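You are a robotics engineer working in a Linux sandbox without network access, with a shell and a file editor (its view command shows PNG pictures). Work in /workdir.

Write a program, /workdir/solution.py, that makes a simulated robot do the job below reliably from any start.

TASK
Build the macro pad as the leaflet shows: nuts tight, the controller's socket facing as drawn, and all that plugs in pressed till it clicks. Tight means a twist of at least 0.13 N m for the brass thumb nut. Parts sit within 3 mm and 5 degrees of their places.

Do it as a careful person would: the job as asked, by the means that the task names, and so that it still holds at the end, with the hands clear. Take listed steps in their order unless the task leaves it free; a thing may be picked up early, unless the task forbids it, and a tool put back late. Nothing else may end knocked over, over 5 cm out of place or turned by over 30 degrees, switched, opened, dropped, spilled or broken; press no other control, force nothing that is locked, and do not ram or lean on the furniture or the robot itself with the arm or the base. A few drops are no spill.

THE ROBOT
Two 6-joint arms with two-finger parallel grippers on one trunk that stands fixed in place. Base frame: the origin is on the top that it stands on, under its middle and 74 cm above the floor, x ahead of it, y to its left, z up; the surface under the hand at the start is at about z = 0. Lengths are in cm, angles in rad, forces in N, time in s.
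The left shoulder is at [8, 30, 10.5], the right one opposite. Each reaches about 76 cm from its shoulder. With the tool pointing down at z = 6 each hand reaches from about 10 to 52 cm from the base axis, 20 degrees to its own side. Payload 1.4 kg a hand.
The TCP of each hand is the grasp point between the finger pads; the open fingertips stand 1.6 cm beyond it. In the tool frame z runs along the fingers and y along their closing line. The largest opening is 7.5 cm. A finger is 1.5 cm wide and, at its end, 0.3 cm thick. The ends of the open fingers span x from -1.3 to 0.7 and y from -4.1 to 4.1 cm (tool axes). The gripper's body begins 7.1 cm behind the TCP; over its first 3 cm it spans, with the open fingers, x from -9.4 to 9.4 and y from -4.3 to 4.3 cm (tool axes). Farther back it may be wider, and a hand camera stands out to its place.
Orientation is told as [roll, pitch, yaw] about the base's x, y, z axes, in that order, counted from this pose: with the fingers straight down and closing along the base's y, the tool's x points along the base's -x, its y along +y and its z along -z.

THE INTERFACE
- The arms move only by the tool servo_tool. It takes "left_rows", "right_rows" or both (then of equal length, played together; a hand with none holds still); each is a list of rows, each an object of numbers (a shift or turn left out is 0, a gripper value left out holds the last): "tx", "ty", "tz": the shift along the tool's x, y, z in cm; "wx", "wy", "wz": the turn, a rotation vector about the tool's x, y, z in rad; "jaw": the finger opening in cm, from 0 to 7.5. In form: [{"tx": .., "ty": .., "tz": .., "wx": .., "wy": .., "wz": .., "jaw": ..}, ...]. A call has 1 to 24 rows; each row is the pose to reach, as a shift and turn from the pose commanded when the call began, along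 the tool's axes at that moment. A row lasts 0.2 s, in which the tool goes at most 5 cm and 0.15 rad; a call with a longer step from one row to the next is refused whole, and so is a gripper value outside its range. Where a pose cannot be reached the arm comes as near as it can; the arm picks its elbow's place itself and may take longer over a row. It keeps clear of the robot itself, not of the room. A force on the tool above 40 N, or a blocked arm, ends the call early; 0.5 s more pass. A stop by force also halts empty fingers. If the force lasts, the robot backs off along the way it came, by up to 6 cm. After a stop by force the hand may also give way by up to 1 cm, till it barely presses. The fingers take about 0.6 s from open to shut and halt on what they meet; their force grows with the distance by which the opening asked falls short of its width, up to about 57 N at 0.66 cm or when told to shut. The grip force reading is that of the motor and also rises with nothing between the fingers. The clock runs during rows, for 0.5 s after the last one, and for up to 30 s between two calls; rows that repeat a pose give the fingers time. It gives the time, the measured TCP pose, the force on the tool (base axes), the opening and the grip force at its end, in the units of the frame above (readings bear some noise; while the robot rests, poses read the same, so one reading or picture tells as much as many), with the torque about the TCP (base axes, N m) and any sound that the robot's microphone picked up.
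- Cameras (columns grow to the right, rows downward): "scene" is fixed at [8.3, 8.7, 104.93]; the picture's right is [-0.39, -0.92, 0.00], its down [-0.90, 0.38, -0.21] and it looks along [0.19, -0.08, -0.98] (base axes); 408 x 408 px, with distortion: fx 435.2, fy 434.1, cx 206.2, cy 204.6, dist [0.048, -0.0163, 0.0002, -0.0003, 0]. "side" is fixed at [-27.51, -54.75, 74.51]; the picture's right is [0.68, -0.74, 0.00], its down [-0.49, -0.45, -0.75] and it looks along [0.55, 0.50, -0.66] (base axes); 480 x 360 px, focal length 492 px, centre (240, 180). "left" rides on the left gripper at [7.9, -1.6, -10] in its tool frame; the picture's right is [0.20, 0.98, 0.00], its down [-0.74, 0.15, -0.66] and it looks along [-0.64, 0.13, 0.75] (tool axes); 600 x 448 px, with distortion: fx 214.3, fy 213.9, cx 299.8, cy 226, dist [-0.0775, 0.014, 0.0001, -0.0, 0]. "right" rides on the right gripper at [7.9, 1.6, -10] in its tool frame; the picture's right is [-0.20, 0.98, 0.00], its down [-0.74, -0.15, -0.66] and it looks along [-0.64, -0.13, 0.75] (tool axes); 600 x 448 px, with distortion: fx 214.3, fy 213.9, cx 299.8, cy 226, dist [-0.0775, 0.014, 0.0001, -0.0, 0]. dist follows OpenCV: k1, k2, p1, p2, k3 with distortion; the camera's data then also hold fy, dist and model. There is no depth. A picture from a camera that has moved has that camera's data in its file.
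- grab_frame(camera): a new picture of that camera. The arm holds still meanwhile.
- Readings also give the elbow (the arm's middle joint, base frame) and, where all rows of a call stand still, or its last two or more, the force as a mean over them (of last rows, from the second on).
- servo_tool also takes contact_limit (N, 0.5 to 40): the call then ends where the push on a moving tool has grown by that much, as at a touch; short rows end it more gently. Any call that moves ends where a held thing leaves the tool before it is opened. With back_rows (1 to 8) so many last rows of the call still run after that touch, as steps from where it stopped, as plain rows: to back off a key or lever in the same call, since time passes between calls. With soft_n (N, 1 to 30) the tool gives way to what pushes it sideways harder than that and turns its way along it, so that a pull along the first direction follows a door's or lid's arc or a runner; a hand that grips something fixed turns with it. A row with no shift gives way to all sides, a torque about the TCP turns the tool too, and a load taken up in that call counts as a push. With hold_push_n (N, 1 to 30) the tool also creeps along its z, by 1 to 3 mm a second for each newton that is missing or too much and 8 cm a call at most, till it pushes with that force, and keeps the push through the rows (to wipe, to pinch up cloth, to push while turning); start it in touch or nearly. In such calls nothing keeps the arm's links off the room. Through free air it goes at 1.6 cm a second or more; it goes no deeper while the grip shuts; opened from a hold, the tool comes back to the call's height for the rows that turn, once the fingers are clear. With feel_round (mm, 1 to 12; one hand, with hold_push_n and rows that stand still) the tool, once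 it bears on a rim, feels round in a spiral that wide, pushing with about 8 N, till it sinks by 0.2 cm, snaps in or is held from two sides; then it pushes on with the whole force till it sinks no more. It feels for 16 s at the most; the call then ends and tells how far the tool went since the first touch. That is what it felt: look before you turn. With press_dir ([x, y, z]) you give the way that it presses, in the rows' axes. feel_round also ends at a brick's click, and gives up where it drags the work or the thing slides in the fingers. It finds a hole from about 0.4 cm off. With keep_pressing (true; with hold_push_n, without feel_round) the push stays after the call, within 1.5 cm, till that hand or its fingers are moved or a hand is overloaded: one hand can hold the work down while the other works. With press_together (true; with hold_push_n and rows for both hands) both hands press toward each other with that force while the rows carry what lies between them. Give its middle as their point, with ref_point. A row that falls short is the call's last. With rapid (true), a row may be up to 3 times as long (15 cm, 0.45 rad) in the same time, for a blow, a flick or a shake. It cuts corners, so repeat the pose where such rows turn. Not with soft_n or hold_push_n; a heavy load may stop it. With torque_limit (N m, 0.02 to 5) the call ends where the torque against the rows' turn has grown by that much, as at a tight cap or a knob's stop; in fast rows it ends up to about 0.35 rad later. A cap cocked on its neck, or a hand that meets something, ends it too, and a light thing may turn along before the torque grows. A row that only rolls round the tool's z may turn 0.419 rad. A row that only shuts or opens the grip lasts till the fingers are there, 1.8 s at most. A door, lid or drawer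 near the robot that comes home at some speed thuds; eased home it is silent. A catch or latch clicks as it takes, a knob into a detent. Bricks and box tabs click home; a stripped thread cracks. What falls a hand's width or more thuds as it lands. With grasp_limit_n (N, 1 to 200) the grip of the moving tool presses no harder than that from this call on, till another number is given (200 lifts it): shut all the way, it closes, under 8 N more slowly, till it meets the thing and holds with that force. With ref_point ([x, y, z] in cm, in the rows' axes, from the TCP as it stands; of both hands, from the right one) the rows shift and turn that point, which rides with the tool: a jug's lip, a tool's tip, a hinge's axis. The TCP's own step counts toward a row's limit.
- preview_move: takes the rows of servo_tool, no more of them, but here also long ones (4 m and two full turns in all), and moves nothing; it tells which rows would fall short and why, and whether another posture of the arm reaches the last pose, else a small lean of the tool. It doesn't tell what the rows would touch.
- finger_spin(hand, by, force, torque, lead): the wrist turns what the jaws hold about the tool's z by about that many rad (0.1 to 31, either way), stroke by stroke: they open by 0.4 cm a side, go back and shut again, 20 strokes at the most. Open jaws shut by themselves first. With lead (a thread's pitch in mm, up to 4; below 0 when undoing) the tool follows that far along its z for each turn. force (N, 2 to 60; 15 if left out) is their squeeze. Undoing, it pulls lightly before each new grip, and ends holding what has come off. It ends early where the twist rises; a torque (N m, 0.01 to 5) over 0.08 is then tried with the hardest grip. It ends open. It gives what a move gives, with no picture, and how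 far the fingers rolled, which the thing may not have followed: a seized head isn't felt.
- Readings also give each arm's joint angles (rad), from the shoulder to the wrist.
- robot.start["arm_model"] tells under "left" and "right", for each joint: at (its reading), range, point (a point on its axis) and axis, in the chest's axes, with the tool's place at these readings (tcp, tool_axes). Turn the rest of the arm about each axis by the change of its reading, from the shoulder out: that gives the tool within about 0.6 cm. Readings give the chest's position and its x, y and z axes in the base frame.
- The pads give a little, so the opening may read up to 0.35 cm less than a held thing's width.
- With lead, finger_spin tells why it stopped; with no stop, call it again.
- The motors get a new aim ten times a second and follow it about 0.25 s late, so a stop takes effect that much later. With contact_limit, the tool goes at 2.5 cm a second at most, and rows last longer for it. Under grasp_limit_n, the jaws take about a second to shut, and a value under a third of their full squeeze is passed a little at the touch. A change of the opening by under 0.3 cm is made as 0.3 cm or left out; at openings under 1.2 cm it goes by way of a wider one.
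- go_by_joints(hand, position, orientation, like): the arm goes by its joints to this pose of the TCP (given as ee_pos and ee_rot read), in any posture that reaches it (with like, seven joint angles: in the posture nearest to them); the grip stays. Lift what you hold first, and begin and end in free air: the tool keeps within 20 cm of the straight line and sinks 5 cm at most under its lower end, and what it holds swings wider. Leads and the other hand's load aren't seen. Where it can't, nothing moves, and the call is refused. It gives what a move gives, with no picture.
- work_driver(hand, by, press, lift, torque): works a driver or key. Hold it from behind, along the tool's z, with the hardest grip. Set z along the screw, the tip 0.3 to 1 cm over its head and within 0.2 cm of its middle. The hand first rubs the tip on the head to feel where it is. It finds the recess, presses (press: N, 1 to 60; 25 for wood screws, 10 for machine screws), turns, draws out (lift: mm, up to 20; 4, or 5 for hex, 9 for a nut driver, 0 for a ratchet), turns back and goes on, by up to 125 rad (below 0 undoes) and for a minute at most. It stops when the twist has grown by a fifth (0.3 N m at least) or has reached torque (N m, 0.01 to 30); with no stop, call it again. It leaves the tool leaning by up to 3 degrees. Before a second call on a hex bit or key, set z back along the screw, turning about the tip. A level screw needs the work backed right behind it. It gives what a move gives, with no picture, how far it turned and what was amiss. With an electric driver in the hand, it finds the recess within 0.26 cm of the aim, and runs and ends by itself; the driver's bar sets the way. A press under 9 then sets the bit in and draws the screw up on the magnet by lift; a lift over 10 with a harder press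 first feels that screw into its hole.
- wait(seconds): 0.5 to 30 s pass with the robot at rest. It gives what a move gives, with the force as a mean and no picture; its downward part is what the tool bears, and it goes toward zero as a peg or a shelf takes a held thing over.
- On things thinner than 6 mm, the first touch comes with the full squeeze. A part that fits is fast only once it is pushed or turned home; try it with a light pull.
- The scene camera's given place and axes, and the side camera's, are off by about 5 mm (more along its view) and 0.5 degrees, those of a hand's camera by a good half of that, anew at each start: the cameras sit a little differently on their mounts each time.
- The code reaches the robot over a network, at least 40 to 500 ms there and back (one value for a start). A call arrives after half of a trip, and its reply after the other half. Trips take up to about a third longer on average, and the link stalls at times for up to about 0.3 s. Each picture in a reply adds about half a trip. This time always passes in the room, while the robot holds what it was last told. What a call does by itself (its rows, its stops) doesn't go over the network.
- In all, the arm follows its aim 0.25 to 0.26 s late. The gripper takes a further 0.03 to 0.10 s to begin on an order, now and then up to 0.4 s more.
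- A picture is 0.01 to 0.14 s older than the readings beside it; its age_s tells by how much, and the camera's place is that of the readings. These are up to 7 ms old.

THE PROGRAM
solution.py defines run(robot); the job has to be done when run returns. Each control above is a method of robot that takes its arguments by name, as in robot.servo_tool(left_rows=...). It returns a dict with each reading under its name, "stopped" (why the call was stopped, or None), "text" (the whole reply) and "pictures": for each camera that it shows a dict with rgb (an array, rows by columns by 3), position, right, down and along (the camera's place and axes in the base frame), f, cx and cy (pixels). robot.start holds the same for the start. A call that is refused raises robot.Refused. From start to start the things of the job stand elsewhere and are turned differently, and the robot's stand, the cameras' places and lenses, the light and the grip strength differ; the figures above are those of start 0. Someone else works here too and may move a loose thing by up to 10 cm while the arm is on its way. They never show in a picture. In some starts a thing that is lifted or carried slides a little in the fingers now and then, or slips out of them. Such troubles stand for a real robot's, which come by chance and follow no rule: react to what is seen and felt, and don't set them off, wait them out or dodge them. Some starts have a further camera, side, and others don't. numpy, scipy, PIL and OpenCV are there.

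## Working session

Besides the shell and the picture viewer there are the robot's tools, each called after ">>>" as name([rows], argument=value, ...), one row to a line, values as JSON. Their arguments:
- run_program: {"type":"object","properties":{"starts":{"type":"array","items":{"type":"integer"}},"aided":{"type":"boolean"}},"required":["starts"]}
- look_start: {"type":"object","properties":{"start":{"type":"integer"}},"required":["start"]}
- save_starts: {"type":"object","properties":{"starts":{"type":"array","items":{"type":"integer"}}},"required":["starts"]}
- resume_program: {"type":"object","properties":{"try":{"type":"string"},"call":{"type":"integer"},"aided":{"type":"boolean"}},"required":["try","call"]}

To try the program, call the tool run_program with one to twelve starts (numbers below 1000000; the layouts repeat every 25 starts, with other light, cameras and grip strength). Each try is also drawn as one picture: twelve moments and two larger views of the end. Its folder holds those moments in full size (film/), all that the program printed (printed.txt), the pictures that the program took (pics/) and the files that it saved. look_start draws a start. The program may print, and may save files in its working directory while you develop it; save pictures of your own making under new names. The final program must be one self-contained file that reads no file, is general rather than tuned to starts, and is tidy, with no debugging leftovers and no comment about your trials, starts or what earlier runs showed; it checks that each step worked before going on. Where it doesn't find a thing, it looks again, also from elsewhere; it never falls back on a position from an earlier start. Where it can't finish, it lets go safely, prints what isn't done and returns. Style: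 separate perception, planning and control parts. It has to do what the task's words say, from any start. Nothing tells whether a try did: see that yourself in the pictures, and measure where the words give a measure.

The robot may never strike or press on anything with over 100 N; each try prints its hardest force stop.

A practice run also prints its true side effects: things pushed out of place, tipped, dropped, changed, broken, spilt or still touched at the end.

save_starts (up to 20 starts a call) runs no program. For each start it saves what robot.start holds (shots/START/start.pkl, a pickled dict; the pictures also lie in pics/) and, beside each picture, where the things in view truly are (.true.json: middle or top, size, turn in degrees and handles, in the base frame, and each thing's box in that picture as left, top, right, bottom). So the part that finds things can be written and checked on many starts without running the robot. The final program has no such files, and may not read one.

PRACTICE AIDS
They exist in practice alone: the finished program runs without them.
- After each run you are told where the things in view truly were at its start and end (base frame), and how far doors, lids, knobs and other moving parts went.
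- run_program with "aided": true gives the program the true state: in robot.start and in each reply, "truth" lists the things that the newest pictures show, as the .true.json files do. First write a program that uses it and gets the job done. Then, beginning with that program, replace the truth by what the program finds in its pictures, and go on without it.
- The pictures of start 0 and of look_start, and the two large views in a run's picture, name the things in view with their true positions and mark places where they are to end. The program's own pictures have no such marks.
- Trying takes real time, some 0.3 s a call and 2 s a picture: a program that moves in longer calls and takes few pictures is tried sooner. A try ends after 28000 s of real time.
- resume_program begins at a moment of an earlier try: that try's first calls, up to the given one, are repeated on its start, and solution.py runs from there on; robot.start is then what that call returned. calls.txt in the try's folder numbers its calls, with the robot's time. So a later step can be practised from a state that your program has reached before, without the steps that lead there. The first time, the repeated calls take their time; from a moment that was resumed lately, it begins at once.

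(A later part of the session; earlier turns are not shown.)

```bash
cd /workdir; cat src/55_grasps.py
```

```text
# ================================================================ planning: grasps

HARDEST = 200.0
PLATE_GRIP = 15.0
PLATE_BITE = 0.5          # how far the fingertips reach past the middle of a plate's edge, if the table lets them
NUT_OPENING = 3.2
ALONG, ACROSS = (0.0, math.pi), (math.pi / 2, -math.pi / 2)      # the hand's yaws at which its fingers close along v, along u
PITCHES = (0.0, -0.2, 0.2, -0.4, 0.4, -0.55, 0.55, -0.7, 0.7)

# For fitting a part: how high over its foot the fingertips end, and the hand's yaws that leave the fingers room on the pad.
FITTING = {NUT: (0.4, ()), KNOB: (0.5, ALONG), CONTROLLER: (0.8, ACROSS), DISPLAY: (0.42, ALONG),
           **{part: (0.84, ALONG) for part in SWITCHES.values()}, **{part: (0.35, ALONG) for part in CAPS.values()}}


class Grasp:
    """A way to hold a thing."""

    def __init__(self, tips, yaw, pitch, width, gap, cost, force=HARDEST, fitting=True, touching=False, first=None, play=0.0):
        self.hand = tool_pose(tips, yaw, pitch) @ shifted(z=-FINGERTIP)      # in the thing's frame
        self.yaw, self.cost, self.force = yaw, cost + 3 * abs(pitch), force
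        self.width, self.opening = width, width + gap
        self.play = play              # how much narrower the thing gets if it turns between the fingers
        self.fitting = fitting        # whether the thing can be built in as it is held
        self.touching = touching      # whether the fingertips are set on something before they shut
        self.first = first or self    # a wider grasp that first squares the thing up between the fingers
        self.way = self.hand[:3, 2] / self.hand[2, 2]      # along which the hand comes and goes, for each cm of height
        self.righting = None          # how a toppled thing is turned before it is put down

    def put(self, place):
        """The pose in which the thing is put down at a place."""
        return place if self.righting is None else place @ self.righting

    def over(self, frame, height=0.0):
        """The hand's pose at a thing with this pose, or on its way there."""
        return frame @ shifted(*height * self.way) @ self.hand

    def descent(self, frame):
        return [self.first.over(frame, height) for height in (2.6, 1.4, 0)]

    def sweep(self):
        """Points in the hand's frame that the fingers' ends take up as they come down open and shut."""
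        across = (self.width / 2 + 0.35, self.opening / 2 + 0.1, self.opening / 2 + 0.45)
        along = ((-0.6, 1.4), (0, 1.4), (0.65, 1.4), (-1.2, 0.7), (0.7, 0.7), (-2.4, -0.7), (-0.8, -0.7), (0.7, -0.7), (-3.3, -1.8))
        return np.array([(x, side * y, z) for x, z in along for y in across for side in (-1, 1)])


def fingertips(opening):
    return np.vstack([finger_corners(opening, side)[:4] for side in (-1, 1)])


def plate_grasps(plate, frame, floor):
    """Ways to take a plate: by its long edges, and the circuit board also by its encoder.

    The floor tells how high what lies under the plate is at some points.
    """
    grasps, heavy, lean = [], plate is BASE, math.asin(frame[2, 1])
    for yaw, pitch, u, roll in itertools.product(ALONG, PITCHES, (0, -1, 1) if heavy else (0, -1.6, 1.6, -3.2, 3.2, -4.8, 4.8),
                                                 (0, -lean) if abs(lean) > 0.1 and not heavy else (0,)):
        tips = (PLATE_BITE + HALF_WIDTH * abs(math.sin(roll))) * tool_pose([0, 0, 0], yaw, pitch)[:3, 2]
        grasps.append(Grasp(tips, yaw, pitch, 2 * HALF_WIDTH * math.cos(roll) - 0.05, 1.25, (1.0 if heavy else 0.3) * abs(u) + 8 * abs(roll),
                            HARDEST if heavy else PLATE_GRIP))
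        grasps[-1].hand, grasps[-1].way = pose(rotation([roll, 0, 0]), [u, 0, -plate.thickness / 2]) @ grasps[-1].hand, UP
    tips = np.array([[carry(frame @ grasp.hand, fingertips(opening)) for opening in (grasp.opening, grasp.width)] for grasp in grasps])
    for grasp, (opened, shut) in zip(grasps, (tips[..., 2] - floor(tips)).min(-1)):
        rise = max(-opened, -shut, 0)
        grasp.hand = shifted(z=rise / frame[2, 2]) @ grasp.hand
        grasp.touching = opened + rise < 0.15
        grasp.cost += (2 if grasp.touching else 9) * rise + 4 * (rise > PLATE_BITE + 0.05)
    if plate is BOARD:
        grasps += [Grasp([KNOB_U, 0, 0.17 + 0.4 * abs(pitch)], yaw, pitch, 1.15, 1.2, 0.8)
                   for yaw in ALONG + ACROSS for pitch in (0, -0.2, 0.2, -0.4)]
    return grasps


def toppled_grasps(form):
    """Ways to take a toppled part.  To right it, the hand leans one way as it takes it and the other way as it puts it down."""
    body = next(carry(form.lie, solid) for solid, paint in form.solids if paint == OWN)
    middle, (length, width) = (body.min(0) + body.max(0)) / 2, 2 * form.half_sizes - 0.12
    sides = [(yaw, [middle[0], 0], width, 0.0) for yaw in ALONG] + [(yaw, [0, 0], length, 0.6) for yaw in ACROSS if form.whole is not DISPLAY]
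    grasps = [Grasp([*spot, 0.3 + 0.55 * abs(pitch)], yaw, pitch, span, 1.1, 2 * play, fitting=False, play=play)
              for yaw, spot, span, play in sides for pitch in PITCHES]
    for yaw, extra in itertools.product(ALONG, (0, 0.12, -0.12, 0.25, -0.25)):
        lean = form.roll / 2 + extra
        tips = middle - 0.2 * np.array([math.sin(lean), 0, math.cos(lean)])
        tips[2] = max(tips[2], 0.15 + 0.6 * math.sin(lean))
        grasps.append(Grasp(tips, yaw, lean * math.cos(yaw), width, 1.1, 6 * abs(extra) - 3 * lean, fitting=False))
        grasps[-1].righting = form.righting
    return grasps


@functools.cache
def part_grasps(part):
    """Ways to take a small part: upright ones with which it can be fitted, and any with which it can be moved."""
    if part not in PARTS:
        return toppled_grasps(part)
    grasps, tips = [], [0, 0, FITTING[part][0]]
    for yaw in ALONG + ACROSS if part.turns else np.arange(-11, 13) * math.pi / 12:
        width = 2 * part.half_sizes[0 if yaw in ACROSS else 1] - 0.12
        tippy = part is DISPLAY and yaw in ACROSS      # it stands on a narrow plug, and a push from the side topples it
        if part is CONTROLLER and yaw in ACROSS:       # by the header on its board
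            grasps.append(Grasp(tips, yaw, 0, 0.89, 0.5, 0, touching=True, first=Grasp([0, 0, 0.35], yaw, 0, width, 1.0, 0, PLATE_GRIP)))
        elif part is not CONTROLLER and not tippy:
            flange = 0.09 * (part in SWITCHES.values())      # a switch is held above it
            grasps.append(Grasp(tips, yaw, 0, width - flange, 1.0 + flange, 0))
        sides = [(yaw, width - 0.07, 4.0, 0) if tippy else (yaw, width, 0.3 * width, 0)]
        if part.turns == 4:                            # or askew, even by two corners
            sides += [(yaw + skew, share * width, 1.0 + abs(skew), (share - 1) * width)
                      for skew, share in ((0.35, 1.25), (-0.35, 1.25), (math.pi / 4, 1.38))]
        grasps += [Grasp([0, 0, 0.3 + 0.55 * abs(pitch)], turn, pitch, span, 1.1, cost, fitting=False, play=play)
                   for turn, span, cost, play in sides for pitch in PITCHES]
    return grasps


# ================================================================ planning: moves

CRAMPED = 11.0      # from an arm's foot, within which a hand may have to lean out to take something

Move = collections.namedtuple("Move", "cost body grasp thing frame target")


def any_landing(body, grasp):
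    return [(0.0, None)]


def upright_landing(body, grasp):
    return [(0.0, None)] * (grasp.righting is not None)


def anywhere(place):
    return True


class Planner:
    """Chooses the arm, the grasp and the place for each move.

    Where a thing may go is given as its landings: a function of an arm's body and a grasp that lists (cost, pose).
    """

    def __init__(self, room, bodies, permits):
        self.room, self.scene, self.bodies = room, room.scene, bodies
        self.permits = permits      # asks the robot whether it lets a hand get to a move's grasp
        self.tried = []             # poses in which a hand has gone for something
        self.barred = []            # arms' bodies, each with a pose that its hand has no way to
        self.shunned = []           # poses in which a hand could not put something down

    def foot_distance(self, frame):
        return min(norm(frame[:2, 3] - body.chain.foot) for body in self.bodies)

    def others(self):
        """For each arm's body, the balls of the other arm as it waits."""
        postures = {body: body.posture(self.room.parking(body), 0) for body in self.bodies}
        return {body: np.vstack([other.arm_balls(postures[other]), other.hand_balls(postures[other])])
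                for body, other in zip(self.bodies, self.bodies[::-1])}

    def strain(self, body, hand, opening, load=NO_LOAD, way=UP):
        """The cost of working with the hand in this pose and of coming there; infinite where that can't be done."""
        gap, higher = self.room.clearance(body, hand, opening, load, self.others[body]), shifted(*3.5 * way) @ hand
        if gap > 0:
            gap = min(gap, self.room.clearance(body, higher, opening, load, self.others[body]))
        if gap <= 0:
            return math.inf
        slack = min(body.slack(body.posture(place, 0)).min() for place in (hand, higher))
        return 1.5 * max(1.5 - gap, 0) + 4 * max(0.2 - slack, 0) if slack > 0.04 else math.inf

    def obstruction(self, thing, frame, grasps):
        """For each grasp on a thing at this pose, the cost of what is or may be in the fingers' way."""
        points = np.array([carry(frame @ grasp.hand, grasp.sweep()) for grasp in grasps])
        struck = (points[..., 2] < self.scene.heights(points, 0.15, (thing,))) & (points[..., 2] > 0)
        unsure = (points[..., 2] < 1.8) & ~self.scene.vacant(points)
        strange = unsure & (points[..., 2] < STICK_TOP + 0.1) & self.scene.occupied(points, thing, frame)
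        return 0.05 * unsure.sum(1) + 0.35 * strange.sum(1) + 3.0 * struck.any(1) + 0.5 * struck.sum(1)

    def repetition(self, hand):
        """The cost of going for something as a hand has before: with the fingers at the same spots, or in the same pose."""
        near = [old for old in self.tried if distance(hand, old) < 0.8 and abs(hand[:3, 1] @ old[:3, 1]) > 0.9]
        return sum(0.8 + 0.8 * (norm(turn_vector(inverse(hand) @ old)) < 0.15) for old in near)

    def moves(self, thing, frame, landings):
        """All the ways to take a thing at this pose to one of its landings."""
        def floor(points):
            tops = self.scene.heights(points, 0.1, (thing,) + PARTS)
            return tops * (tops < points[..., 2] + PLATE_BITE + 0.3)

        for grasp in plate_grasps(thing, frame, floor) if thing in LAYERS else part_grasps(thing):
            for body in self.bodies:
                if body.posture(frame @ grasp.hand) is not None:
                    cost, target = min(landings(body, grasp), key=lambda landing: landing[0], default=(math.inf, None))
                    if cost < math.inf:
                        cost += grasp.cost + self.strain(body, frame @ grasp.first.hand, grasp.first.opening, way=frame[:3, :3] @ grasp.way)
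                    if cost < math.inf:
                        yield Move(cost, body, grasp, thing, frame, target)

    def allowed(self, move):
        """Whether a move's grasp is not barred; close to the robot, the robot is asked."""
        hand = move.grasp.over(move.frame)
        if any(body is move.body and norm(twist_of(inverse(old) @ hand) * [1, 1, 1, 8, 8, 8]) < 0.7 for body, old in self.barred):
            return False
        if min(self.foot_distance(hand), norm(hand[:2, 3])) < 17 and not self.permits(move):
            self.barred.append((move.body, hand))
            return False
        return True

    def ranked(self, thing, frame, landings, each=1):
        """The safest of those moves that are allowed, so many for each arm at most, the very safest first."""
        moves, best = list(self.moves(thing, frame, landings)), []
        if moves:
            costs = self.obstruction(thing, frame, [move.grasp.first for move in moves])
            costs += [self.repetition(frame @ move.grasp.hand) for move in moves]
            moves = sorted((move._replace(cost=move.cost + cost) for move, cost in zip(moves, costs)), key=lambda move: move.cost)
        for move in moves:
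            if best and (each == 1 or move.cost > best[0].cost + 2.5):
                break
            if sum(other.body is move.body for other in best) < each and self.allowed(move):
                best.append(move)
        return best

    def viewpoints(self, body, lens, opening, thing, held, hand):
        """Poses near one over the pad from which the camera sees the pad past the plate in the hand, the best first."""
        plate, pad, load = self.scene.top, self.scene.pad, carry_balls(held, thing.balls)
        points = carry(self.scene.marks[plate].frame, plate.points)
        sides = ((plate.normals[:, 1] > 0.9, 25), (plate.normals[:, 1] < -0.9, 25), (np.abs(plate.normals[:, 0]) > 0.9, 8))
        free = cv2.erode(beside_gripper(lens, body, opening, carry(held, thing.corners)), np.ones((17, 17)), borderValue=0)
        back, options = pad[:3, 0] * np.sign(pad[:3, 0] @ hand[:3, 0]), []
        for along, across in itertools.product((2.5, 5.0, 0.0), (6.5, -6.5, 8.0, -8.0, 5.0, -5.0)):
            spot = raised(body, shifted(*along * back + across * pad[:3, 1]) @ hand, 7.5)
            gap, camera = self.room.clearance(body, spot, opening, load, self.others[body]), spot @ body.camera_in_hand()
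            if gap > 0 and carry(spot, load[:, :3])[:, 2].min() > PAD_TOP + 0.8:
                shown = sample(free, lens.project(carry(inverse(camera), points)), cv2.INTER_NEAREST, cv2.BORDER_CONSTANT)
                worth = shown * np.minimum(level_sharpness(lens, camera, points) / 10, 1) ** 2
                options.append((sum(min(worth[side].sum() / enough, 1) for side, enough in sides)
                                + 0.3 * min(gap, 1.5) - 0.03 * distance(spot, hand), spot))
        return [spot for _, spot in sorted(options, key=lambda option: -option[0])]

    def stack_landings(self, plate, pad):
        """A plate's poses on the stack, in the pad's frame."""
        def landings(body, grasp):
            for turn in (np.eye(4), HALF_TURN)[:plate.turns]:
                target = shifted(z=LAYER_TOP[plate]) @ turn
                hand = pad @ target @ grasp.hand
                cost = self.strain(body, shifted(z=0.7) @ hand, grasp.opening)
                if cost < math.inf:
                    points = carry(shifted(z=0.4) @ hand, grasp.sweep())
                    yield cost + 3.0 * (points[:, 2] < self.scene.heights(points, 0.15, (plate, self.scene.top, BASE))).any(), target
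        return landings

    def stroke(self, body, seat, pad):
        """The least and the greatest yaw between which a hand can turn a nut."""
        place = carry(pad, seat.place + [0, 0, 0.5 + FINGERTIP])
        away = place[:2] - body.chain.foot
        yaws = math.atan2(away[1], away[0]) + np.arange(-1.95, 2.0, 0.15)
        easy = [self.strain(body, tool_pose(place, yaw), NUT_OPENING) < 1.4 for yaw in yaws]
        runs = [[yaw for yaw, _ in run] for good, run in itertools.groupby(zip(yaws, easy), lambda pair: pair[1]) if good]
        run = max(runs, key=len, default=[0.0])
        spare = max(run[-1] - run[0] - 2.9, 0) / 2
        return run[0] + spare, run[-1] - spare

    def approaches(self, body, seat, pad):
        """The yaws on the pad at which a hand can serve a seat, each with its cost."""
        if seat.part is NUT:
            low, high = self.stroke(body, seat, pad)
            return [(4 / (high - low) - 1.3, high - yaw_of(pad))] if high - low > 1.4 else []
        tips = seat.place + [0, 0, FITTING[seat.part][0] + FINGERTIP]
        costs = [(self.strain(body, pad @ tool_pose(tips, yaw), 3.5), yaw) for yaw in FITTING[seat.part][1]]
        return [(cost + 0.3 * (yaw != 0), yaw) for cost, yaw in costs if cost < math.inf]

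    def seat_landings(self, seat, pad):
        """A small part's poses in its seat, in the pad's frame."""
        approaches, turns = {body: self.approaches(body, seat, pad) for body in self.bodies}, seat.part.turns

        def landings(body, grasp):
            return [(cost, flat_pose(*seat.place, yaw - grasp.yaw)) for cost, yaw in approaches[body]
                    if grasp.fitting and (turns == 0 or abs(wrapped(yaw - grasp.yaw, 2 * math.pi / turns)) < 0.1)]
        return landings

    def crowds(self, pad):
        """Whether a pad that stands here is where a hand has to lean out to take a part from beside its arm's foot."""
        offsets = [(frame, frame[:2, 3] - body.chain.foot) for thing, frame in self.scene.things() if thing in PARTS for body in self.bodies]
        return any(over(BASE, pad, frame[:3, 3] + np.r_[9 * unit(away), 0], 7.5)[0] for frame, away in offsets if norm(away) < CRAMPED - 1.2)

    def hardship(self, pad, enough=math.inf):
        """The cost of the worst of the work on a pad that stands here, or of the first that costs enough."""
        worst = 2.0 * (self.crowds(pad) or min(body.foot_gap(carry(pad, BASE.points)).min() for body in self.bodies) < 5.5)
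        for seat in NUT_SEATS + [PLUG_SEATS[i] for i in (0, 2, 5, -1)]:
            if worst < enough:
                costs = [cost for body in self.bodies for cost, _ in self.approaches(body, seat, pad)]
                worst = max(worst, min(costs, default=math.inf))
        return worst

    def pad_on(self, base):
        """The pad's frame on a base at this pose, turned the way that is less work."""
        def work(pad):
            jobs = [(plate, self.stack_landings(plate, pad)) for plate in (BOARD, SWITCH_PLATE)]
            jobs.append((CONTROLLER, self.seat_landings(PLUG_SEATS[0], pad)))
            known = [(thing, self.scene.whereabouts(thing), landings) for thing, landings in jobs]
            return self.hardship(pad) + sum(min([move.cost for move in self.moves(*job)] + [4.0 if job[0] in LAYERS else 1.5])
                                            for job in known if job[1] is not None)
        return min((levelled(base, 0), levelled(base, 0) @ HALF_TURN), key=work)

    def free_places(self, thing, frame, margin):
        """Poses on the table with bare table all round, the handiest first."""
        grid = Grid(1.0, (0, 48), (self.scene.table_end, self.scene.kit_end))
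        points = grid.points(0.7)
        free = self.scene.vacant(points) | over(thing, frame, points, 1.0)[0] & (frame[2, 3] < thing.rest + 0.3)
        free = (free & (self.scene.heights(points, 0.5, (thing,) if thing in LAYERS else ()) == 0)).astype(np.uint8)
        reach = np.min([np.abs(np.linalg.norm(points[..., :2] - body.chain.foot, axis=-1) - 28) for body in self.bodies], 0)
        costs = 0.05 * np.maximum(reach - 5, 0) + 0.04 * np.linalg.norm(points[..., :2] - frame[:2, 3], axis=-1)
        costs += 0.15 * np.maximum(18 - np.hypot(grid.x, grid.y), 0) + 0.1 * np.maximum(self.scene.table_end + 12 - grid.y, 0)
        window, places = Grid(1.0, (-13, 14), (-13, 14)).points(0), []
        for turn in np.arange(-11, 13) * math.pi / 12 if thing in LAYERS else np.arange(-5, 7) * math.pi / 6:
            yaw = yaw_of(frame) + turn
            footprint = over(thing, flat_pose(yaw=yaw), window, margin)[0].astype(np.uint8)
            cells = np.argwhere(cv2.erode(free, footprint, borderValue=0))
            places += [(costs[i, j] + 0.1 * abs(turn), i, j, yaw) for i, j in cells if thing in LAYERS or i % 2 == j % 2 == 0]
        return [flat_pose(grid.x[i, j], grid.y[i, j], thing.rest, yaw) for _, i, j, yaw in sorted(places)]

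    def shelves(self, thing):
        """A plate's poses on top of the loose plates that are needed after it."""
        later = LAYERS[LAYERS.index(thing) + 1:] if thing in LAYERS[1:] else ()
        return [mark.frame @ shifted(z=thing.thickness) @ turn for plate, mark in self.scene.marks.items() for turn in (np.eye(4), HALF_TURN)
                if plate in later and not plate.fittings and tilt_of(mark.frame) < 0.03 and self.scene.lying_on(plate) is None]

    def onto_table(self, holds, useful):
        """The first of these moves of a thing that can end on a free place of the table that is useful; None if none can."""
        thing, frame = holds[0].thing, holds[0].frame
        roomy, tight = (self.free_places(thing, frame, margin) for margin in ((1.6, 1.0) if thing in LAYERS else (2.6, 1.8)))
        useless = np.full((1, 4, 4), math.inf)
        for most, places in ((1.0, roomy), (1.0, tight), (1.0, self.shelves(thing)), (2.2, roomy + tight)):
            for place in places:
                if (np.abs(useless - place) < [0.2, 0.2, 0.2, 1.5]).all((1, 2)).any():
                    continue
                for move in holds:
                    hand, load = move.grasp.put(place) @ move.grasp.hand, carry_balls(inverse(move.grasp.hand), thing.balls)
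                    if all(distance(hand, old) > 5 for old in self.shunned) and self.strain(move.body, hand, move.grasp.opening, load) < most:
                        if useful(place):
                            return move._replace(target=move.grasp.put(place))
                        useless = np.vstack([useless, [place]])
                        break
        return None

    def aside(self, thing, frame, useful, landings=any_landing):
        """A move that puts a thing on a free place of the table that is useful; None if there is none."""
        holds = self.ranked(thing, frame, landings, 2)
        return self.onto_table(holds, useful) if holds else None

    def leads_to(self, thing, landings):
        """Tells of a place whether a thing can be taken from there straight to one of its landings."""
        return lambda place: any(move.cost < 1.5 for move in self.moves(thing, place, landings))

    def inward(self, thing, frame):
        """A move that brings a thing nearer to where both hands reach; None if there is none."""
        return self.aside(thing, frame, lambda place: abs(place[1, 3]) < abs(frame[1, 3]) - 4 and 18 < place[0, 3] < 36)

    def next_move(self, thing, frame, landings):
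        """The next move on a thing's way to one of its landings, and whether it is the last."""
        moves = self.ranked(thing, frame, landings)
        if moves and moves[0].cost < 3.2:
            return moves[0], True
        relay = self.aside(thing, frame, self.leads_to(thing, landings))
        if moves and (relay is None or relay.cost + 1.5 > moves[0].cost):
            return moves[0], True
        return relay or self.inward(thing, frame), False

    def clearing(self, thing, frame):
        """A move that gets a plate out of the way, or a toppled part nearer to standing upright; None if there is none."""
        if thing not in LAYERS:
            return self.aside(thing, frame, anywhere, upright_landing) or self.aside(thing, frame, self.leads_to(thing, upright_landing))
        handy = self.scene.top and self.aside(thing, frame, self.leads_to(thing, self.stack_landings(thing, self.scene.pad)))
        return handy or self.aside(thing, frame, anywhere)

    def outward(self, part, frame):
        """A move that takes a small part away from an arm's foot; None if there is none."""
        return self.aside(part, frame, lambda place: self.foot_distance(place) > CRAMPED + 6)

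    def resiting(self, base):
        """A move that brings the base to where the hands can work better; None if it had best stay."""
        def hardship(place):
            return min(self.hardship(levelled(place, 0) @ turn) for turn in (np.eye(4), HALF_TURN))

        here = hardship(base) if tilt_of(base) < 0.035 and base[2, 3] < BASE.rest + 0.3 else math.inf
        if here < 1.5:
            return None
        move = self.aside(BASE, base, lambda place: self.hardship(levelled(place, 0), 0.8) < 0.8)
        return move if move or here < math.inf else self.aside(BASE, base, lambda place: hardship(place) < math.inf)


class SeatSearch:
    """Where a seat may be, given the places at which the part has not sunk into it."""

    def __init__(self, middle):
        span = np.arange(-0.6, 0.61, 0.03)
        self.places = np.stack(np.meshgrid(span, span), -1) + middle
        square = span ** 2 + span[:, None] ** 2
        self.chance = sum(np.exp(-square / (2 * spread ** 2)) / spread ** 2 for spread in (0.08, 0.18))

    def missed(self, place):
        self.chance *= 1 - 0.85 * np.exp(-(np.linalg.norm(self.places - place, axis=-1) / 0.1) ** 4)

    def best(self):
        return self.places.reshape(-1, 2)[cv2.GaussianBlur(self.chance, (0, 0), 2.5).argmax()]
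```

```bash
cd /workdir; cat src/50_room.py src/25_kit.py
```

```text
# ================================================================ planning: ways through the air

# The trunk between the arms, as balls (x, y, z, radius).
MAST = np.array([(0, 0, 0, 6.2), (0, 0, 3.5, 6.2), (0, 0, 8, 4.8), (0, 0, 12, 3.8)]
                + [(-0.25 * (z - 12), 0, z, 3.4) for z in range(16, 50, 4)], float)
BENCH_GAPS = (2.6, 4.4)           # from the table's right edge to the bench beside it: at the near end, and farther on
BENCH_PIPE = (3.7, 8.3, 1.1)      # a pipe along the bench: gap, z, radius
LEAFLET_SLOPE = 1.08
CRUISE = 8.6          # the grasp point's height between places
DETOURS = ((), (30.0,), (22.0,), (26.0, 0.8), (32.0, 0.4), (20.0, 0.4))      # inner radius, fan
NO_LOAD = np.zeros((0, 4))


def ball_gaps(first, second):
    return np.linalg.norm(first[:, None, :3] - second[:, :3], axis=-1) - first[:, None, 3] - second[:, 3]


def carry_balls(frame, balls):
    return np.c_[carry(frame, balls[:, :3]), balls[:, 3]]


def finger_balls(opening):
    slices = ((0, 0.2, 1.0, 0.6), (-0.7, 0.3, -0.5, 1.3), (-1.2, 0.6, -2.5, 1.7), (-3, 0.8, -4, 1.8),
              (-0.8, 1.0, -5.5, 1.7), (-4.6, 1.0, -5.7, 1.7))
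    return np.array([(x, side * (opening / 2 + y), z, radius) for x, y, z, radius in slices for side in (-1, 1)])


class Room:
    """What the arms have to keep clear of."""

    def __init__(self, scene):
        self.scene = scene

    def margin(self, balls):
        """The least gap between these balls and the furniture, the leaflets and the trunk."""
        x, y, z, radius = balls.T
        beyond = self.scene.table_end - y
        gaps = [np.interp(x, (10, 14), BENCH_GAPS) - beyond - radius, ball_gaps(balls, MAST),
                np.hypot(BENCH_PIPE[0] - beyond, BENCH_PIPE[1] - z) - BENCH_PIPE[2] - radius]
        if x.max() > 35:
            feet, places = self.scene.leaflets.T[:, :, None]
            front = (feet - x) * math.sin(LEAFLET_SLOPE) + z * math.cos(LEAFLET_SLOPE)
            gaps.append(np.hypot(np.maximum(front, 0), np.maximum(np.abs(y - places) - 1, 0)) - radius)
        return min(gap.min() for gap in gaps)

    def headroom(self, balls):
        """The least gap between these balls and the things on the table."""
        low = balls[balls[:, 2] - balls[:, 3] < 6]
        return (low[:, 2] - low[:, 3] - np.maximum(self.scene.heights(low[:, :3], 1.5), 1.2)).min() if len(low) else math.inf

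    def clearance(self, body, hand, opening=WIDE_OPEN, load=NO_LOAD, others=NO_LOAD):
        """The least gap of an arm with its hand at this pose to the room, to itself and to other balls."""
        joints = body.posture(hand, 0.015)
        if joints is None:
            return -math.inf
        links, gripper = body.arm_balls(joints), body.hand_balls(joints)
        moving = np.vstack([gripper[:-2], carry_balls(hand, np.vstack([finger_balls(opening), load]))])
        whole = np.vstack([moving, gripper[-2:], links[11:]])
        return min(self.margin(whole), self.headroom(gripper), ball_gaps(moving, links[:10]).min(),
                   ball_gaps(whole, others).min(initial=99) - 1.0)

    def above(self, body, hand, height, *bulk):
        """A pose over another at about this height: straight above it if that is clear, else a little aside."""
        def worth(option):
            return min(self.clearance(body, option, *bulk), 1.5) - 0.15 * distance(option, hand) - 0.3 * max(height - option[2, 3], 0)

        straight = raised(body, hand, height)
        if worth(straight) > 1.0:
            return straight
        aside = [raised(body, shifted(*shift) @ hand, height) for reach in (2.5, 5.0) for shift in disc(reach, 0)[::3]]
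        return max([straight] + aside, key=worth)

    def parking(self, body):
        """Where a hand waits."""
        for bearing in np.sign(body.chain.foot[1]) * np.radians([45, 30, 15, 0]):
            hand = tool_pose([*(body.chain.foot + 22 * np.array([math.cos(bearing), math.sin(bearing)])), 11], bearing)
            if self.clearance(body, hand) > 3.5:
                break
        return hand


def raised(body, hand, height):
    """The pose above another at this height; where the arm can't get there, as high as it can."""
    for level in np.arange(height, hand[2, 3], -1.0):
        higher = body.leaning(shifted(z=level - hand[2, 3]) @ hand, 0.2)
        if higher is not None:
            return higher
    return hand


def sweep(body, start, end, inner=None, fan=math.pi):
    """Poses from one pose to another round the arm's foot, by way of an inner radius within a fan if one is given."""
    def polar(hand):
        away = hand[:2, 3] - body.chain.foot
        bearing = math.atan2(away[1], away[0])
        return np.array([norm(away), bearing, hand[2, 3], wrapped(hand_yaw(hand) - bearing)])

    marks = [polar(start), polar(end)]
    leans = [pose(rotation(-UP * hand_yaw(hand)) @ hand[:3, :3]) for hand in (start, end)]
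    if inner is not None:
        marks[1:1] = [np.r_[inner, np.clip(mark[1], -fan, fan), max(mark[2], CRUISE), mark[3]] for mark in marks]
    legs = [max(math.hypot(b[0] - a[0], (b[1] - a[1]) * max(a[0], b[0]), b[2] - a[2]) / 4.0,
                abs(b[1] + b[3] - a[1] - a[3]) / 0.135, abs(b[3] - a[3]) / 0.2, 1e-3) for a, b in zip(marks, marks[1:])]
    count = math.ceil(max(sum(legs), norm(turn_vector(inverse(leans[0]) @ leans[1])) / 0.1))
    stations, path = np.cumsum([0] + legs) / sum(legs), []
    for share in np.arange(1, count) / count:
        reach, bearing, height, turn = (np.interp(share, stations, values) for values in np.array(marks).T)
        spot = body.chain.foot + reach * np.array([math.cos(bearing), math.sin(bearing)])
        hand = flat_pose(*spot, height, bearing + turn) @ blend(*leans, share)
        leant = body.leaning(hand)
        path.append(hand if leant is None else leant)
    return path + [end]


def route(room, body, start, goal, opening=WIDE_OPEN, load=NO_LOAD, others=NO_LOAD):
    """Poses that lead up from the start, across and down to the goal; None if no way is clear."""
    def clear(hand):
        return room.clearance(body, hand, opening, load, others)

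    def sag(hand):
        return CRUISE - 3.6 - carry(hand, load[:, :3])[:, 2].min(initial=99)

    if clear(goal) < -0.5:
        return None
    first, last = (room.above(body, hand, CRUISE, opening, load, others) for hand in (start, goal))
    wanted, least = min(2.0, clear(first), clear(last)) - 0.4, min(0.0, clear(first), clear(last)) - 0.3
    ways = []
    for detour in DETOURS:
        path = sweep(body, first, last, *detour)
        gap = min(clear(hand) for hand in path)
        droop = max(map(sag, path)) - max(sag(first), sag(last), 0)
        if gap > least and droop < 1.6:
            ways.append((max(wanted - gap, droop), [first] + path + [goal]))
            if ways[-1][0] <= 0:
                break
    return min(ways, key=lambda way: way[0], default=(0, None))[1]


class Survey:
    """Chooses the places to look from, so that the table is seen twice and from many postures."""

    GOOD = 4.5      # pixels per cm
    LEAST_GAIN = {"left": 4, "right": 14}      # cells

    def __init__(self, room, lens, variant, near=None):
        self.room, self.lens, self.variant, self.grid = room, lens, variant, Grid(2.0)
        self.points = self.grid.points(0.5)
        x, y = self.grid.x, self.grid.y
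        wanted = (x > 1) & (x < 54) & (y < min(28, room.scene.kit_end)) if near is None else np.hypot(x - near[0, 3], y - near[1, 3]) < 13
        wanted &= np.hypot(x, y) > 7
        self.wanted = {"left": wanted & (y > -6), "right": wanted & (y < 8)}
        self.seen = np.zeros(self.grid.shape)
        self.candidates, self.rolls = {}, {"left": [], "right": []}

    def concerns(self, body):
        return self.wanted[body.side].sum() > 20

    def _cover(self, camera, clear):
        pixels = self.lens.project(carry(inverse(camera), self.points))
        steep = camera[2, 3] / np.linalg.norm(self.points - camera[:3, 3], axis=-1)
        return clear(pixels) & (level_sharpness(self.lens, camera, self.points) * steep > self.GOOD)

    def add(self, view):
        self.rolls[view.body.side].append(view.body.joints(view.reading)[5])
        self.seen += self._cover(view.camera, lambda pixels: view.shows(pixels, 12))

    def _prepare(self, body):
        free = cv2.erode(beside_gripper(self.lens, body, WIDE_OPEN), np.ones((25, 25)), borderValue=0)
        found = []
        for reach, bearing, turn, pitch in itertools.product(
                (17, 25, 33, 39), np.radians(np.arange(-100, 101, 20) + 7 * self.variant % 20), (-1.7, -0.85, 0, 0.85, 1.7), (0.25, 0)):
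            spot = body.chain.foot + reach * np.array([math.cos(bearing), math.sin(bearing)])
            hand = tool_pose([*spot, 11.5], bearing + turn, pitch)
            joints = body.posture(hand, 0.06)
            if joints is not None:
                cover = self._cover(hand @ body.camera_in_hand(),
                                    lambda pixels: sample(free, pixels, cv2.INTER_NEAREST, cv2.BORDER_CONSTANT) > 0)
                found.append((hand, joints, cover))
        return found

    def next_way(self, body, start, others):
        """The way to the pose that shows most of the wanted cells still unseen; None if none is worth it."""
        if body.side not in self.candidates:
            self.candidates[body.side] = self._prepare(body)
        need = np.select([self.seen == 0, self.seen == 1], [1.0, 0.3]) * self.wanted[body.side]
        need *= self.grid.y > self.room.scene.table_end
        options, here = self.candidates[body.side], body.chain.solve(start, stretch=True)
        gains = np.array([need[cover].sum() for _, _, cover in options])
        effort = np.array([1 + 0.12 * np.abs(joints - here).max()
                           + 0.3 * (np.abs(self.rolls[body.side] - joints[5]) < 0.6).sum() for _, joints, _ in options])
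        for index in np.argsort(-gains / effort):
            hand = options[index][0]
            if gains[index] >= self.LEAST_GAIN[body.side] and self.room.clearance(body, hand, others=others) > 3.5:
                way = route(self.room, body, start, hand, others=others)
                if way is not None:
                    del options[index]
                    return way
        return None


# ================================================================ the kit, as the leaflet draws it

# The pad's axes: u runs from the controller to the knob, the USB socket faces +v, z is up.
HALF_LENGTH, HALF_WIDTH = 10.0, 2.8
POST_U, POST_TOP, PAD_TOP = 8.8, 3.2, 3.8
STICK_TOP = 1.2
CONTROLLER_U, KNOB_U = -5.8, 5.4
KEY_U = {"red": -3.25, "yellow": -1.35, "green": 0.55, "blue": 2.45}

# Colours, as ranges of brightness, warmth and greenness (see tones).
SHADES = {
    "grey": ((-1.0, 0.45), (0.11, 0.24), (-0.05, 0.03)),
    "white": ((0.05, 1.2), (0.14, 0.33), (-0.04, 0.04)),
    "cork": ((-0.6, 0.4), (0.62, 0.95), (0.0, 0.11)),
    "orange": ((-0.6, 0.4), (1.0, 1.9), (-0.1, 0.14)),
    "board": ((-1.3, 0.4), (-0.3, 0.25), (0.17, 1.0)),
    "black": ((-3.0, -0.85), (-0.2, 0.35), (-0.12, 0.1)),
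    "neutral": ((-3.0, 2.0), (0.12, 0.3), (-0.13, 0.04)),
    "glare": ((0.6, 2.0), (0.15, 1.2), (-0.05, 0.3)),
    "red": ((-1.3, 0.8), (0.55, 1.7), (-0.7, -0.15)),
    "yellow": ((-1.2, 0.9), (0.6, 1.7), (0.15, 0.6)),
    "green": ((-1.4, 0.6), (-0.15, 0.25), (0.22, 0.8)),
    "blue": ((-1.4, 0.5), (-1.3, -0.25), (-0.16, 0.08)),
    "sheen": ((-1.4, 0.9), (-1.3, -0.17), (-0.16, 0.06)),
    "purple": ((-1.5, 0.3), (-0.2, 0.17), (-0.6, -0.13)),
}
NEUTRAL = np.array([0.0, 0.1, 0.0])      # between the table and what has no colour


def rim_samples(u, v, half_u, half_v, corner, inward=False):
    """Points (u, v) along a rounded rectangle, each with the direction that leads off the plate."""
    rows = []
    for quarter in range(4):
        angle = quarter * math.pi / 2
        out, along = np.array([math.cos(angle), math.sin(angle)]), np.array([-math.sin(angle), math.cos(angle)])
        deep, long = (half_u, half_v) if quarter % 2 == 0 else (half_v, half_u)
        straight = long - max(corner, 0.25)
        if straight > 0.1:
            rows += [np.r_[out * deep + along * t, out] for t in np.linspace(-straight, straight, int(5 * straight) + 2)]
        for turn in (0.39, 1.18) if corner > 0.2 else ():
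            slant = out * math.cos(turn) + along * math.sin(turn)
            rows.append(np.r_[out * (deep - corner) + along * (long - corner) + slant * corner, slant])
    return (np.array(rows) + [u, v, 0, 0]) * ([1, 1, -1, -1] if inward else 1)


def slab(half_u, half_v, *heights, u=0.0, v=0.0):
    return np.array([(u + a * half_u, v + b * half_v, z) for z in heights for a in (-1, 1) for b in (-1, 1)])


def disc(radius, *heights):
    return np.array([(radius * math.cos(a), radius * math.sin(a), z) for z in heights
                     for a in np.linspace(0, 2 * math.pi, 24, endpoint=False)])


class Plate:
    """A layer of the pad.  Its frame's origin is the middle of its top."""

    half_sizes = np.array([HALF_LENGTH, HALF_WIDTH])
    balls = np.array([(u, v, 0, 1.2) for u in np.linspace(-9, 9, 7) for v in (-1.8, 1.8)])

    def __init__(self, name, shade, thickness, windows=(), fittings=(), telltales=(), holed=True):
        self.name, self.shades, self.thickness = name, (shade,), thickness
        self.windows = list(windows)                     # u, half length, half width
        self.fittings = list(fittings)                   # the same and a height, for things that stand on it
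        self.telltales = np.array(telltales)             # points that have its shade only if it is turned end for end
        self.turns = 1 if len(telltales) else 2          # in how many ways it looks the same
        self.rest = thickness                            # its frame's height on the table
        self.whole, self.toppled = self, []
        self.corners = slab(HALF_LENGTH + 0.1, HALF_WIDTH + 0.1, 0, -thickness)
        rims = [rim_samples(0, 0, HALF_LENGTH, HALF_WIDTH, 0.6)]
        rims += [rim_samples(u, 0, half_u, half_v, 0, True) for u, half_u, half_v in windows]
        rims += [rim_samples(u, 0, 0.3, 0.3, 0.3, True) for u in (-POST_U, POST_U) if holed]
        samples = np.vstack(rims)
        self.points, self.normals = (np.c_[samples[:, i:i + 2], np.zeros(len(samples))] for i in (0, 2))
        self.vague = 1.0 + (np.abs(np.abs(samples[:, 0]) - POST_U) + np.abs(samples[:, 1]) < 0.5)

    def outline(self, seen, rough):
        """Points on the rims; for each, the way off the plate in the picture, its flank's width and its vagueness."""
        pixels = seen(self.points)
        along = unit(seen(self.points + 0.02 * np.cross(UP, self.normals)) - pixels)
        across = np.c_[-along[:, 1], along[:, 0]]
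        outward = ((seen(self.points + 0.02 * self.normals) - pixels) * across).sum(1) / 0.02
        across *= np.sign(outward)[:, None]
        flank = np.maximum(((seen(self.points - UP * self.thickness) - pixels) * across).sum(1), 0)
        points = self.points - np.outer(flank > 0, UP) * self.thickness * (1.0 if rough else 0.5)
        return [values[np.abs(outward) > 2.5] for values in (points, across, flank, self.vague)]

    def covers(self, u, v):
        """Whether the plate's top is at these places."""
        inside = (np.abs(u) < HALF_LENGTH) & (np.abs(v) < HALF_WIDTH)
        for middle, half_u, half_v, *_ in self.windows + self.fittings:
            inside &= (np.abs(u - middle) > half_u) | (np.abs(v) > half_v)
        return inside

    def relief(self, local, margin):
        """How far above its frame's plane it reaches within a margin of these points."""
        return np.max([height * (np.abs(local[..., 0] - u) < half_u + margin) * (np.abs(local[..., 1]) < half_v + margin)
                       for u, half_u, half_v, height in self.fittings] + [0 * local[..., 0]], 0)


BASE = Plate("base", "grey", 0.89, fittings=[(u, 0.3, 0.3, POST_TOP - 0.89) for u in (-POST_U, POST_U)], holed=False)
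CORK = Plate("cork sheet", "cork", 0.2)
BOARD = Plate("circuit board", "board", 0.16, fittings=[(CONTROLLER_U, 0.85, 1.6, 0.5), (KNOB_U, 0.6, 0.6, 2.0)],
              telltales=np.vstack([slab(0.15, 0.3, 0.6, u=KNOB_U + 0.2), slab(0.4, 1.45, 0.35, u=CONTROLLER_U)]))
SPACER = Plate("spacer", "white", 0.2, [(0, 7.15, 2.0)])
SWITCH_PLATE = Plate("switch plate", "white", 0.3,
                     [(CONTROLLER_U, 1.0, 1.8), (KNOB_U, 0.75, 0.75)] + [(u, 0.7, 0.7) for u in KEY_U.values()],
                     telltales=np.vstack([slab(0.4, 1.25, 0, u=CONTROLLER_U), slab(0.05, 0.3, 0, u=-3.55)]))
TOP_FRAME = Plate("top frame", "orange", 0.3, [(0, 7.15, 2.0)])
LAYERS = (BASE, CORK, BOARD, SPACER, SWITCH_PLATE, TOP_FRAME)
LAYER_TOP = dict(zip(LAYERS, np.cumsum([plate.thickness for plate in LAYERS])))
HALF_TURN = flat_pose(yaw=math.pi)


class Part:
    """A small part.  Its frame's origin is the middle of its foot; its axes are the pad's once it is in place."""

    def __init__(self, name, shades, turns, body, trim=(), share=0.4, least=0.55, solids=(), topples=()):
        self.name, self.shades = name, shades      # its own shade, then others that it shows
        self.share = share                         # the least part of it that has its own shade
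        self.least = least                         # the least score at which something counts as this part
        self.turns = turns                         # in how many ways it looks the same; 0 if it is round
        self.corners = np.vstack(body)
        self.trim = trim                           # solids on the body that have another colour
        self.solids = solids                       # all of it from the foot up, each solid with its paint
        self.half_sizes, self.rest, self.top = self.corners[:, :2].max(0), 0.0, self.corners[:, 2].max()
        self.balls = np.array([(0, 0, 0.8, 1.0)])
        self.whole, self.lie = self, np.eye(4)
        self.toppled = [Toppled(self, angle) for angle in topples]

    def relief(self, local, margin):
        return self.top

    def outline(self, seen, rough):
        """The same as a plate's, along the part's silhouette."""
        pixels = seen(self.corners)
        loop = cv2.convexHull(pixels.astype(np.float32), returnPoints=False)[:, 0]
        loop = np.r_[loop, loop[0]]
        edges = np.diff(pixels[loop], axis=0)
        arc = np.r_[0, np.cumsum(np.linalg.norm(edges, axis=1))]
        places = (np.arange(40) + 0.5) * arc[-1] / 40
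        points = np.stack([np.interp(places, arc, values) for values in self.corners[loop].T], 1)
        along = unit(edges)[np.clip(np.searchsorted(arc, places) - 1, 0, len(edges) - 1)]
        return points, np.c_[along[:, 1], -along[:, 0]], np.zeros(40), np.ones(40)


class Toppled(Part):
    """A part that has fallen over about its v axis, taken as a thing of its own with a level frame."""

    def __init__(self, part, angle):
        def lie(tilt):
            corners = carry(pose(rotation([0, tilt, 0])), np.vstack([solid for solid, _ in part.solids]))
            return pose(rotation([0, tilt, 0]), [-(corners[:, 0].max() + corners[:, 0].min()) / 2, 0, -corners[:, 2].min()])

        super().__init__(part.name, part.shades, part.turns if angle == math.pi else 1,
                         [carry(lie(angle), solid) for solid, _ in part.solids], solids=part.solids)
        self.whole, self.lie = part, lie(angle)      # the part, and its pose in this frame
        self.roll = min(angle, 1.2)                  # how far a hand turns it back in one go
        self.righting = lie(angle - self.roll) @ inverse(self.lie)      # what that does to this frame


OWN, DARK, LIGHT = 1, 2, 3      # paints
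NUT = Part("nut", ("yellow", "glare"), 0, [disc(0.87, 0.3, 1.23), disc(0.8, 1.3)], [disc(0.2, 1.3)], share=0.05)
KNOB = Part("knob", ("black", "neutral"), 0, [disc(1.0, 0, 1.48), disc(0.9, 1.58)], share=0.2, least=0.7)
CONTROLLER = Part("controller", ("blue", "sheen"), 1, [slab(0.9, 1.7, 0.64, 0.8)],
                  [slab(0.42, 0.33, 0.8, 1.1, v=1.45)] + [slab(0.06, 0.8, 0.8, 1.2, u=u) for u in (-0.42, 0.42)]
                  + [slab(0.48, 0.06, 0.8, 1.2, v=v) for v in (-0.74, 0.74)], share=0.1, least=0.4)
DISPLAY_SOLIDS = [(slab(0.2, 0.55, 0, 0.57), DARK), (slab(0.74, 1.49, 0.57, 0.72), OWN), (slab(0.6, 1.27, 0.72, 0.98), DARK)]
DISPLAY = Part("display", ("purple", "neutral", "black"), 2, [solid for solid, _ in DISPLAY_SOLIDS[1:]], share=0.12, least=0.65,
               solids=DISPLAY_SOLIDS, topples=(0.785,))
SWITCH_BODY = np.vstack([slab(0.775, 0.775, 0.47, 0.57), slab(0.71, 0.71, 0.92), slab(0.59, 0.59, 1.12)])
SWITCH_STEM = disc(0.17, 1.12, 1.5)
SWITCHES = {colour: Part(colour + " switch", (colour,), 4, [SWITCH_BODY], [SWITCH_STEM], topples=(1.29, 1.68, 2.42),
                         solids=[(slab(0.66, 0.66, 0, 0.47), DARK), (SWITCH_BODY, OWN), (SWITCH_STEM, LIGHT)]) for colour in KEY_U}
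CAP_BODY = np.vstack([slab(0.875, 0.875, 0), slab(0.835, 0.835, 0.5), slab(0.655, 0.655, 1.08)])
CAPS = {colour: Part(colour + " keycap", (colour,), 4, [CAP_BODY], [disc(0.38, 1.08)], topples=(1.88, math.pi),
                     solids=[(CAP_BODY, OWN), (disc(0.3, 1.08, 1.09), LIGHT)]) for colour in KEY_U}
PARTS = (NUT, KNOB, CONTROLLER, DISPLAY, *SWITCHES.values(), *CAPS.values())


class Seat:
    """Where a small part goes."""

    def __init__(self, part, layer, u, height, rim, mouth):
        self.part, self.layer = part, layer      # the layer that carries it
        self.place = np.array([u, 0.0, height])
        self.rim = rim                           # how much higher the part stands if it misses the seat
        self.drop = rim - mouth                  # how far it sinks from there once it has found it


NUT_SEATS = [Seat(NUT, BASE, u, 2.05, 1.15, 0.53) for u in (-POST_U, POST_U)]
PLUG_SEATS = ([Seat(CONTROLLER, BOARD, CONTROLLER_U, 1.25, 0.5, 0.14), Seat(DISPLAY, BOARD, CONTROLLER_U, 2.05, 0.38, 0.16)]
              + [Seat(SWITCHES[colour], SWITCH_PLATE, u, 1.25, 0.5, 0.14) for colour, u in KEY_U.items()]
              + [Seat(CAPS[colour], SWITCH_PLATE, u, 2.42, 0.33, 0.13) for colour, u in KEY_U.items()]
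              + [Seat(KNOB, BOARD, KNOB_U, 2.2, 1.05, 0.1)])


def turned_like(thing, frame, other):
    """Of the poses in which a thing looks as it does in the one given, the nearest to another."""
    gap = wrapped(yaw_of(other) - yaw_of(frame))
    return frame @ flat_pose(yaw=gap - wrapped(gap, 2 * math.pi / thing.turns) if thing.turns else gap)
```

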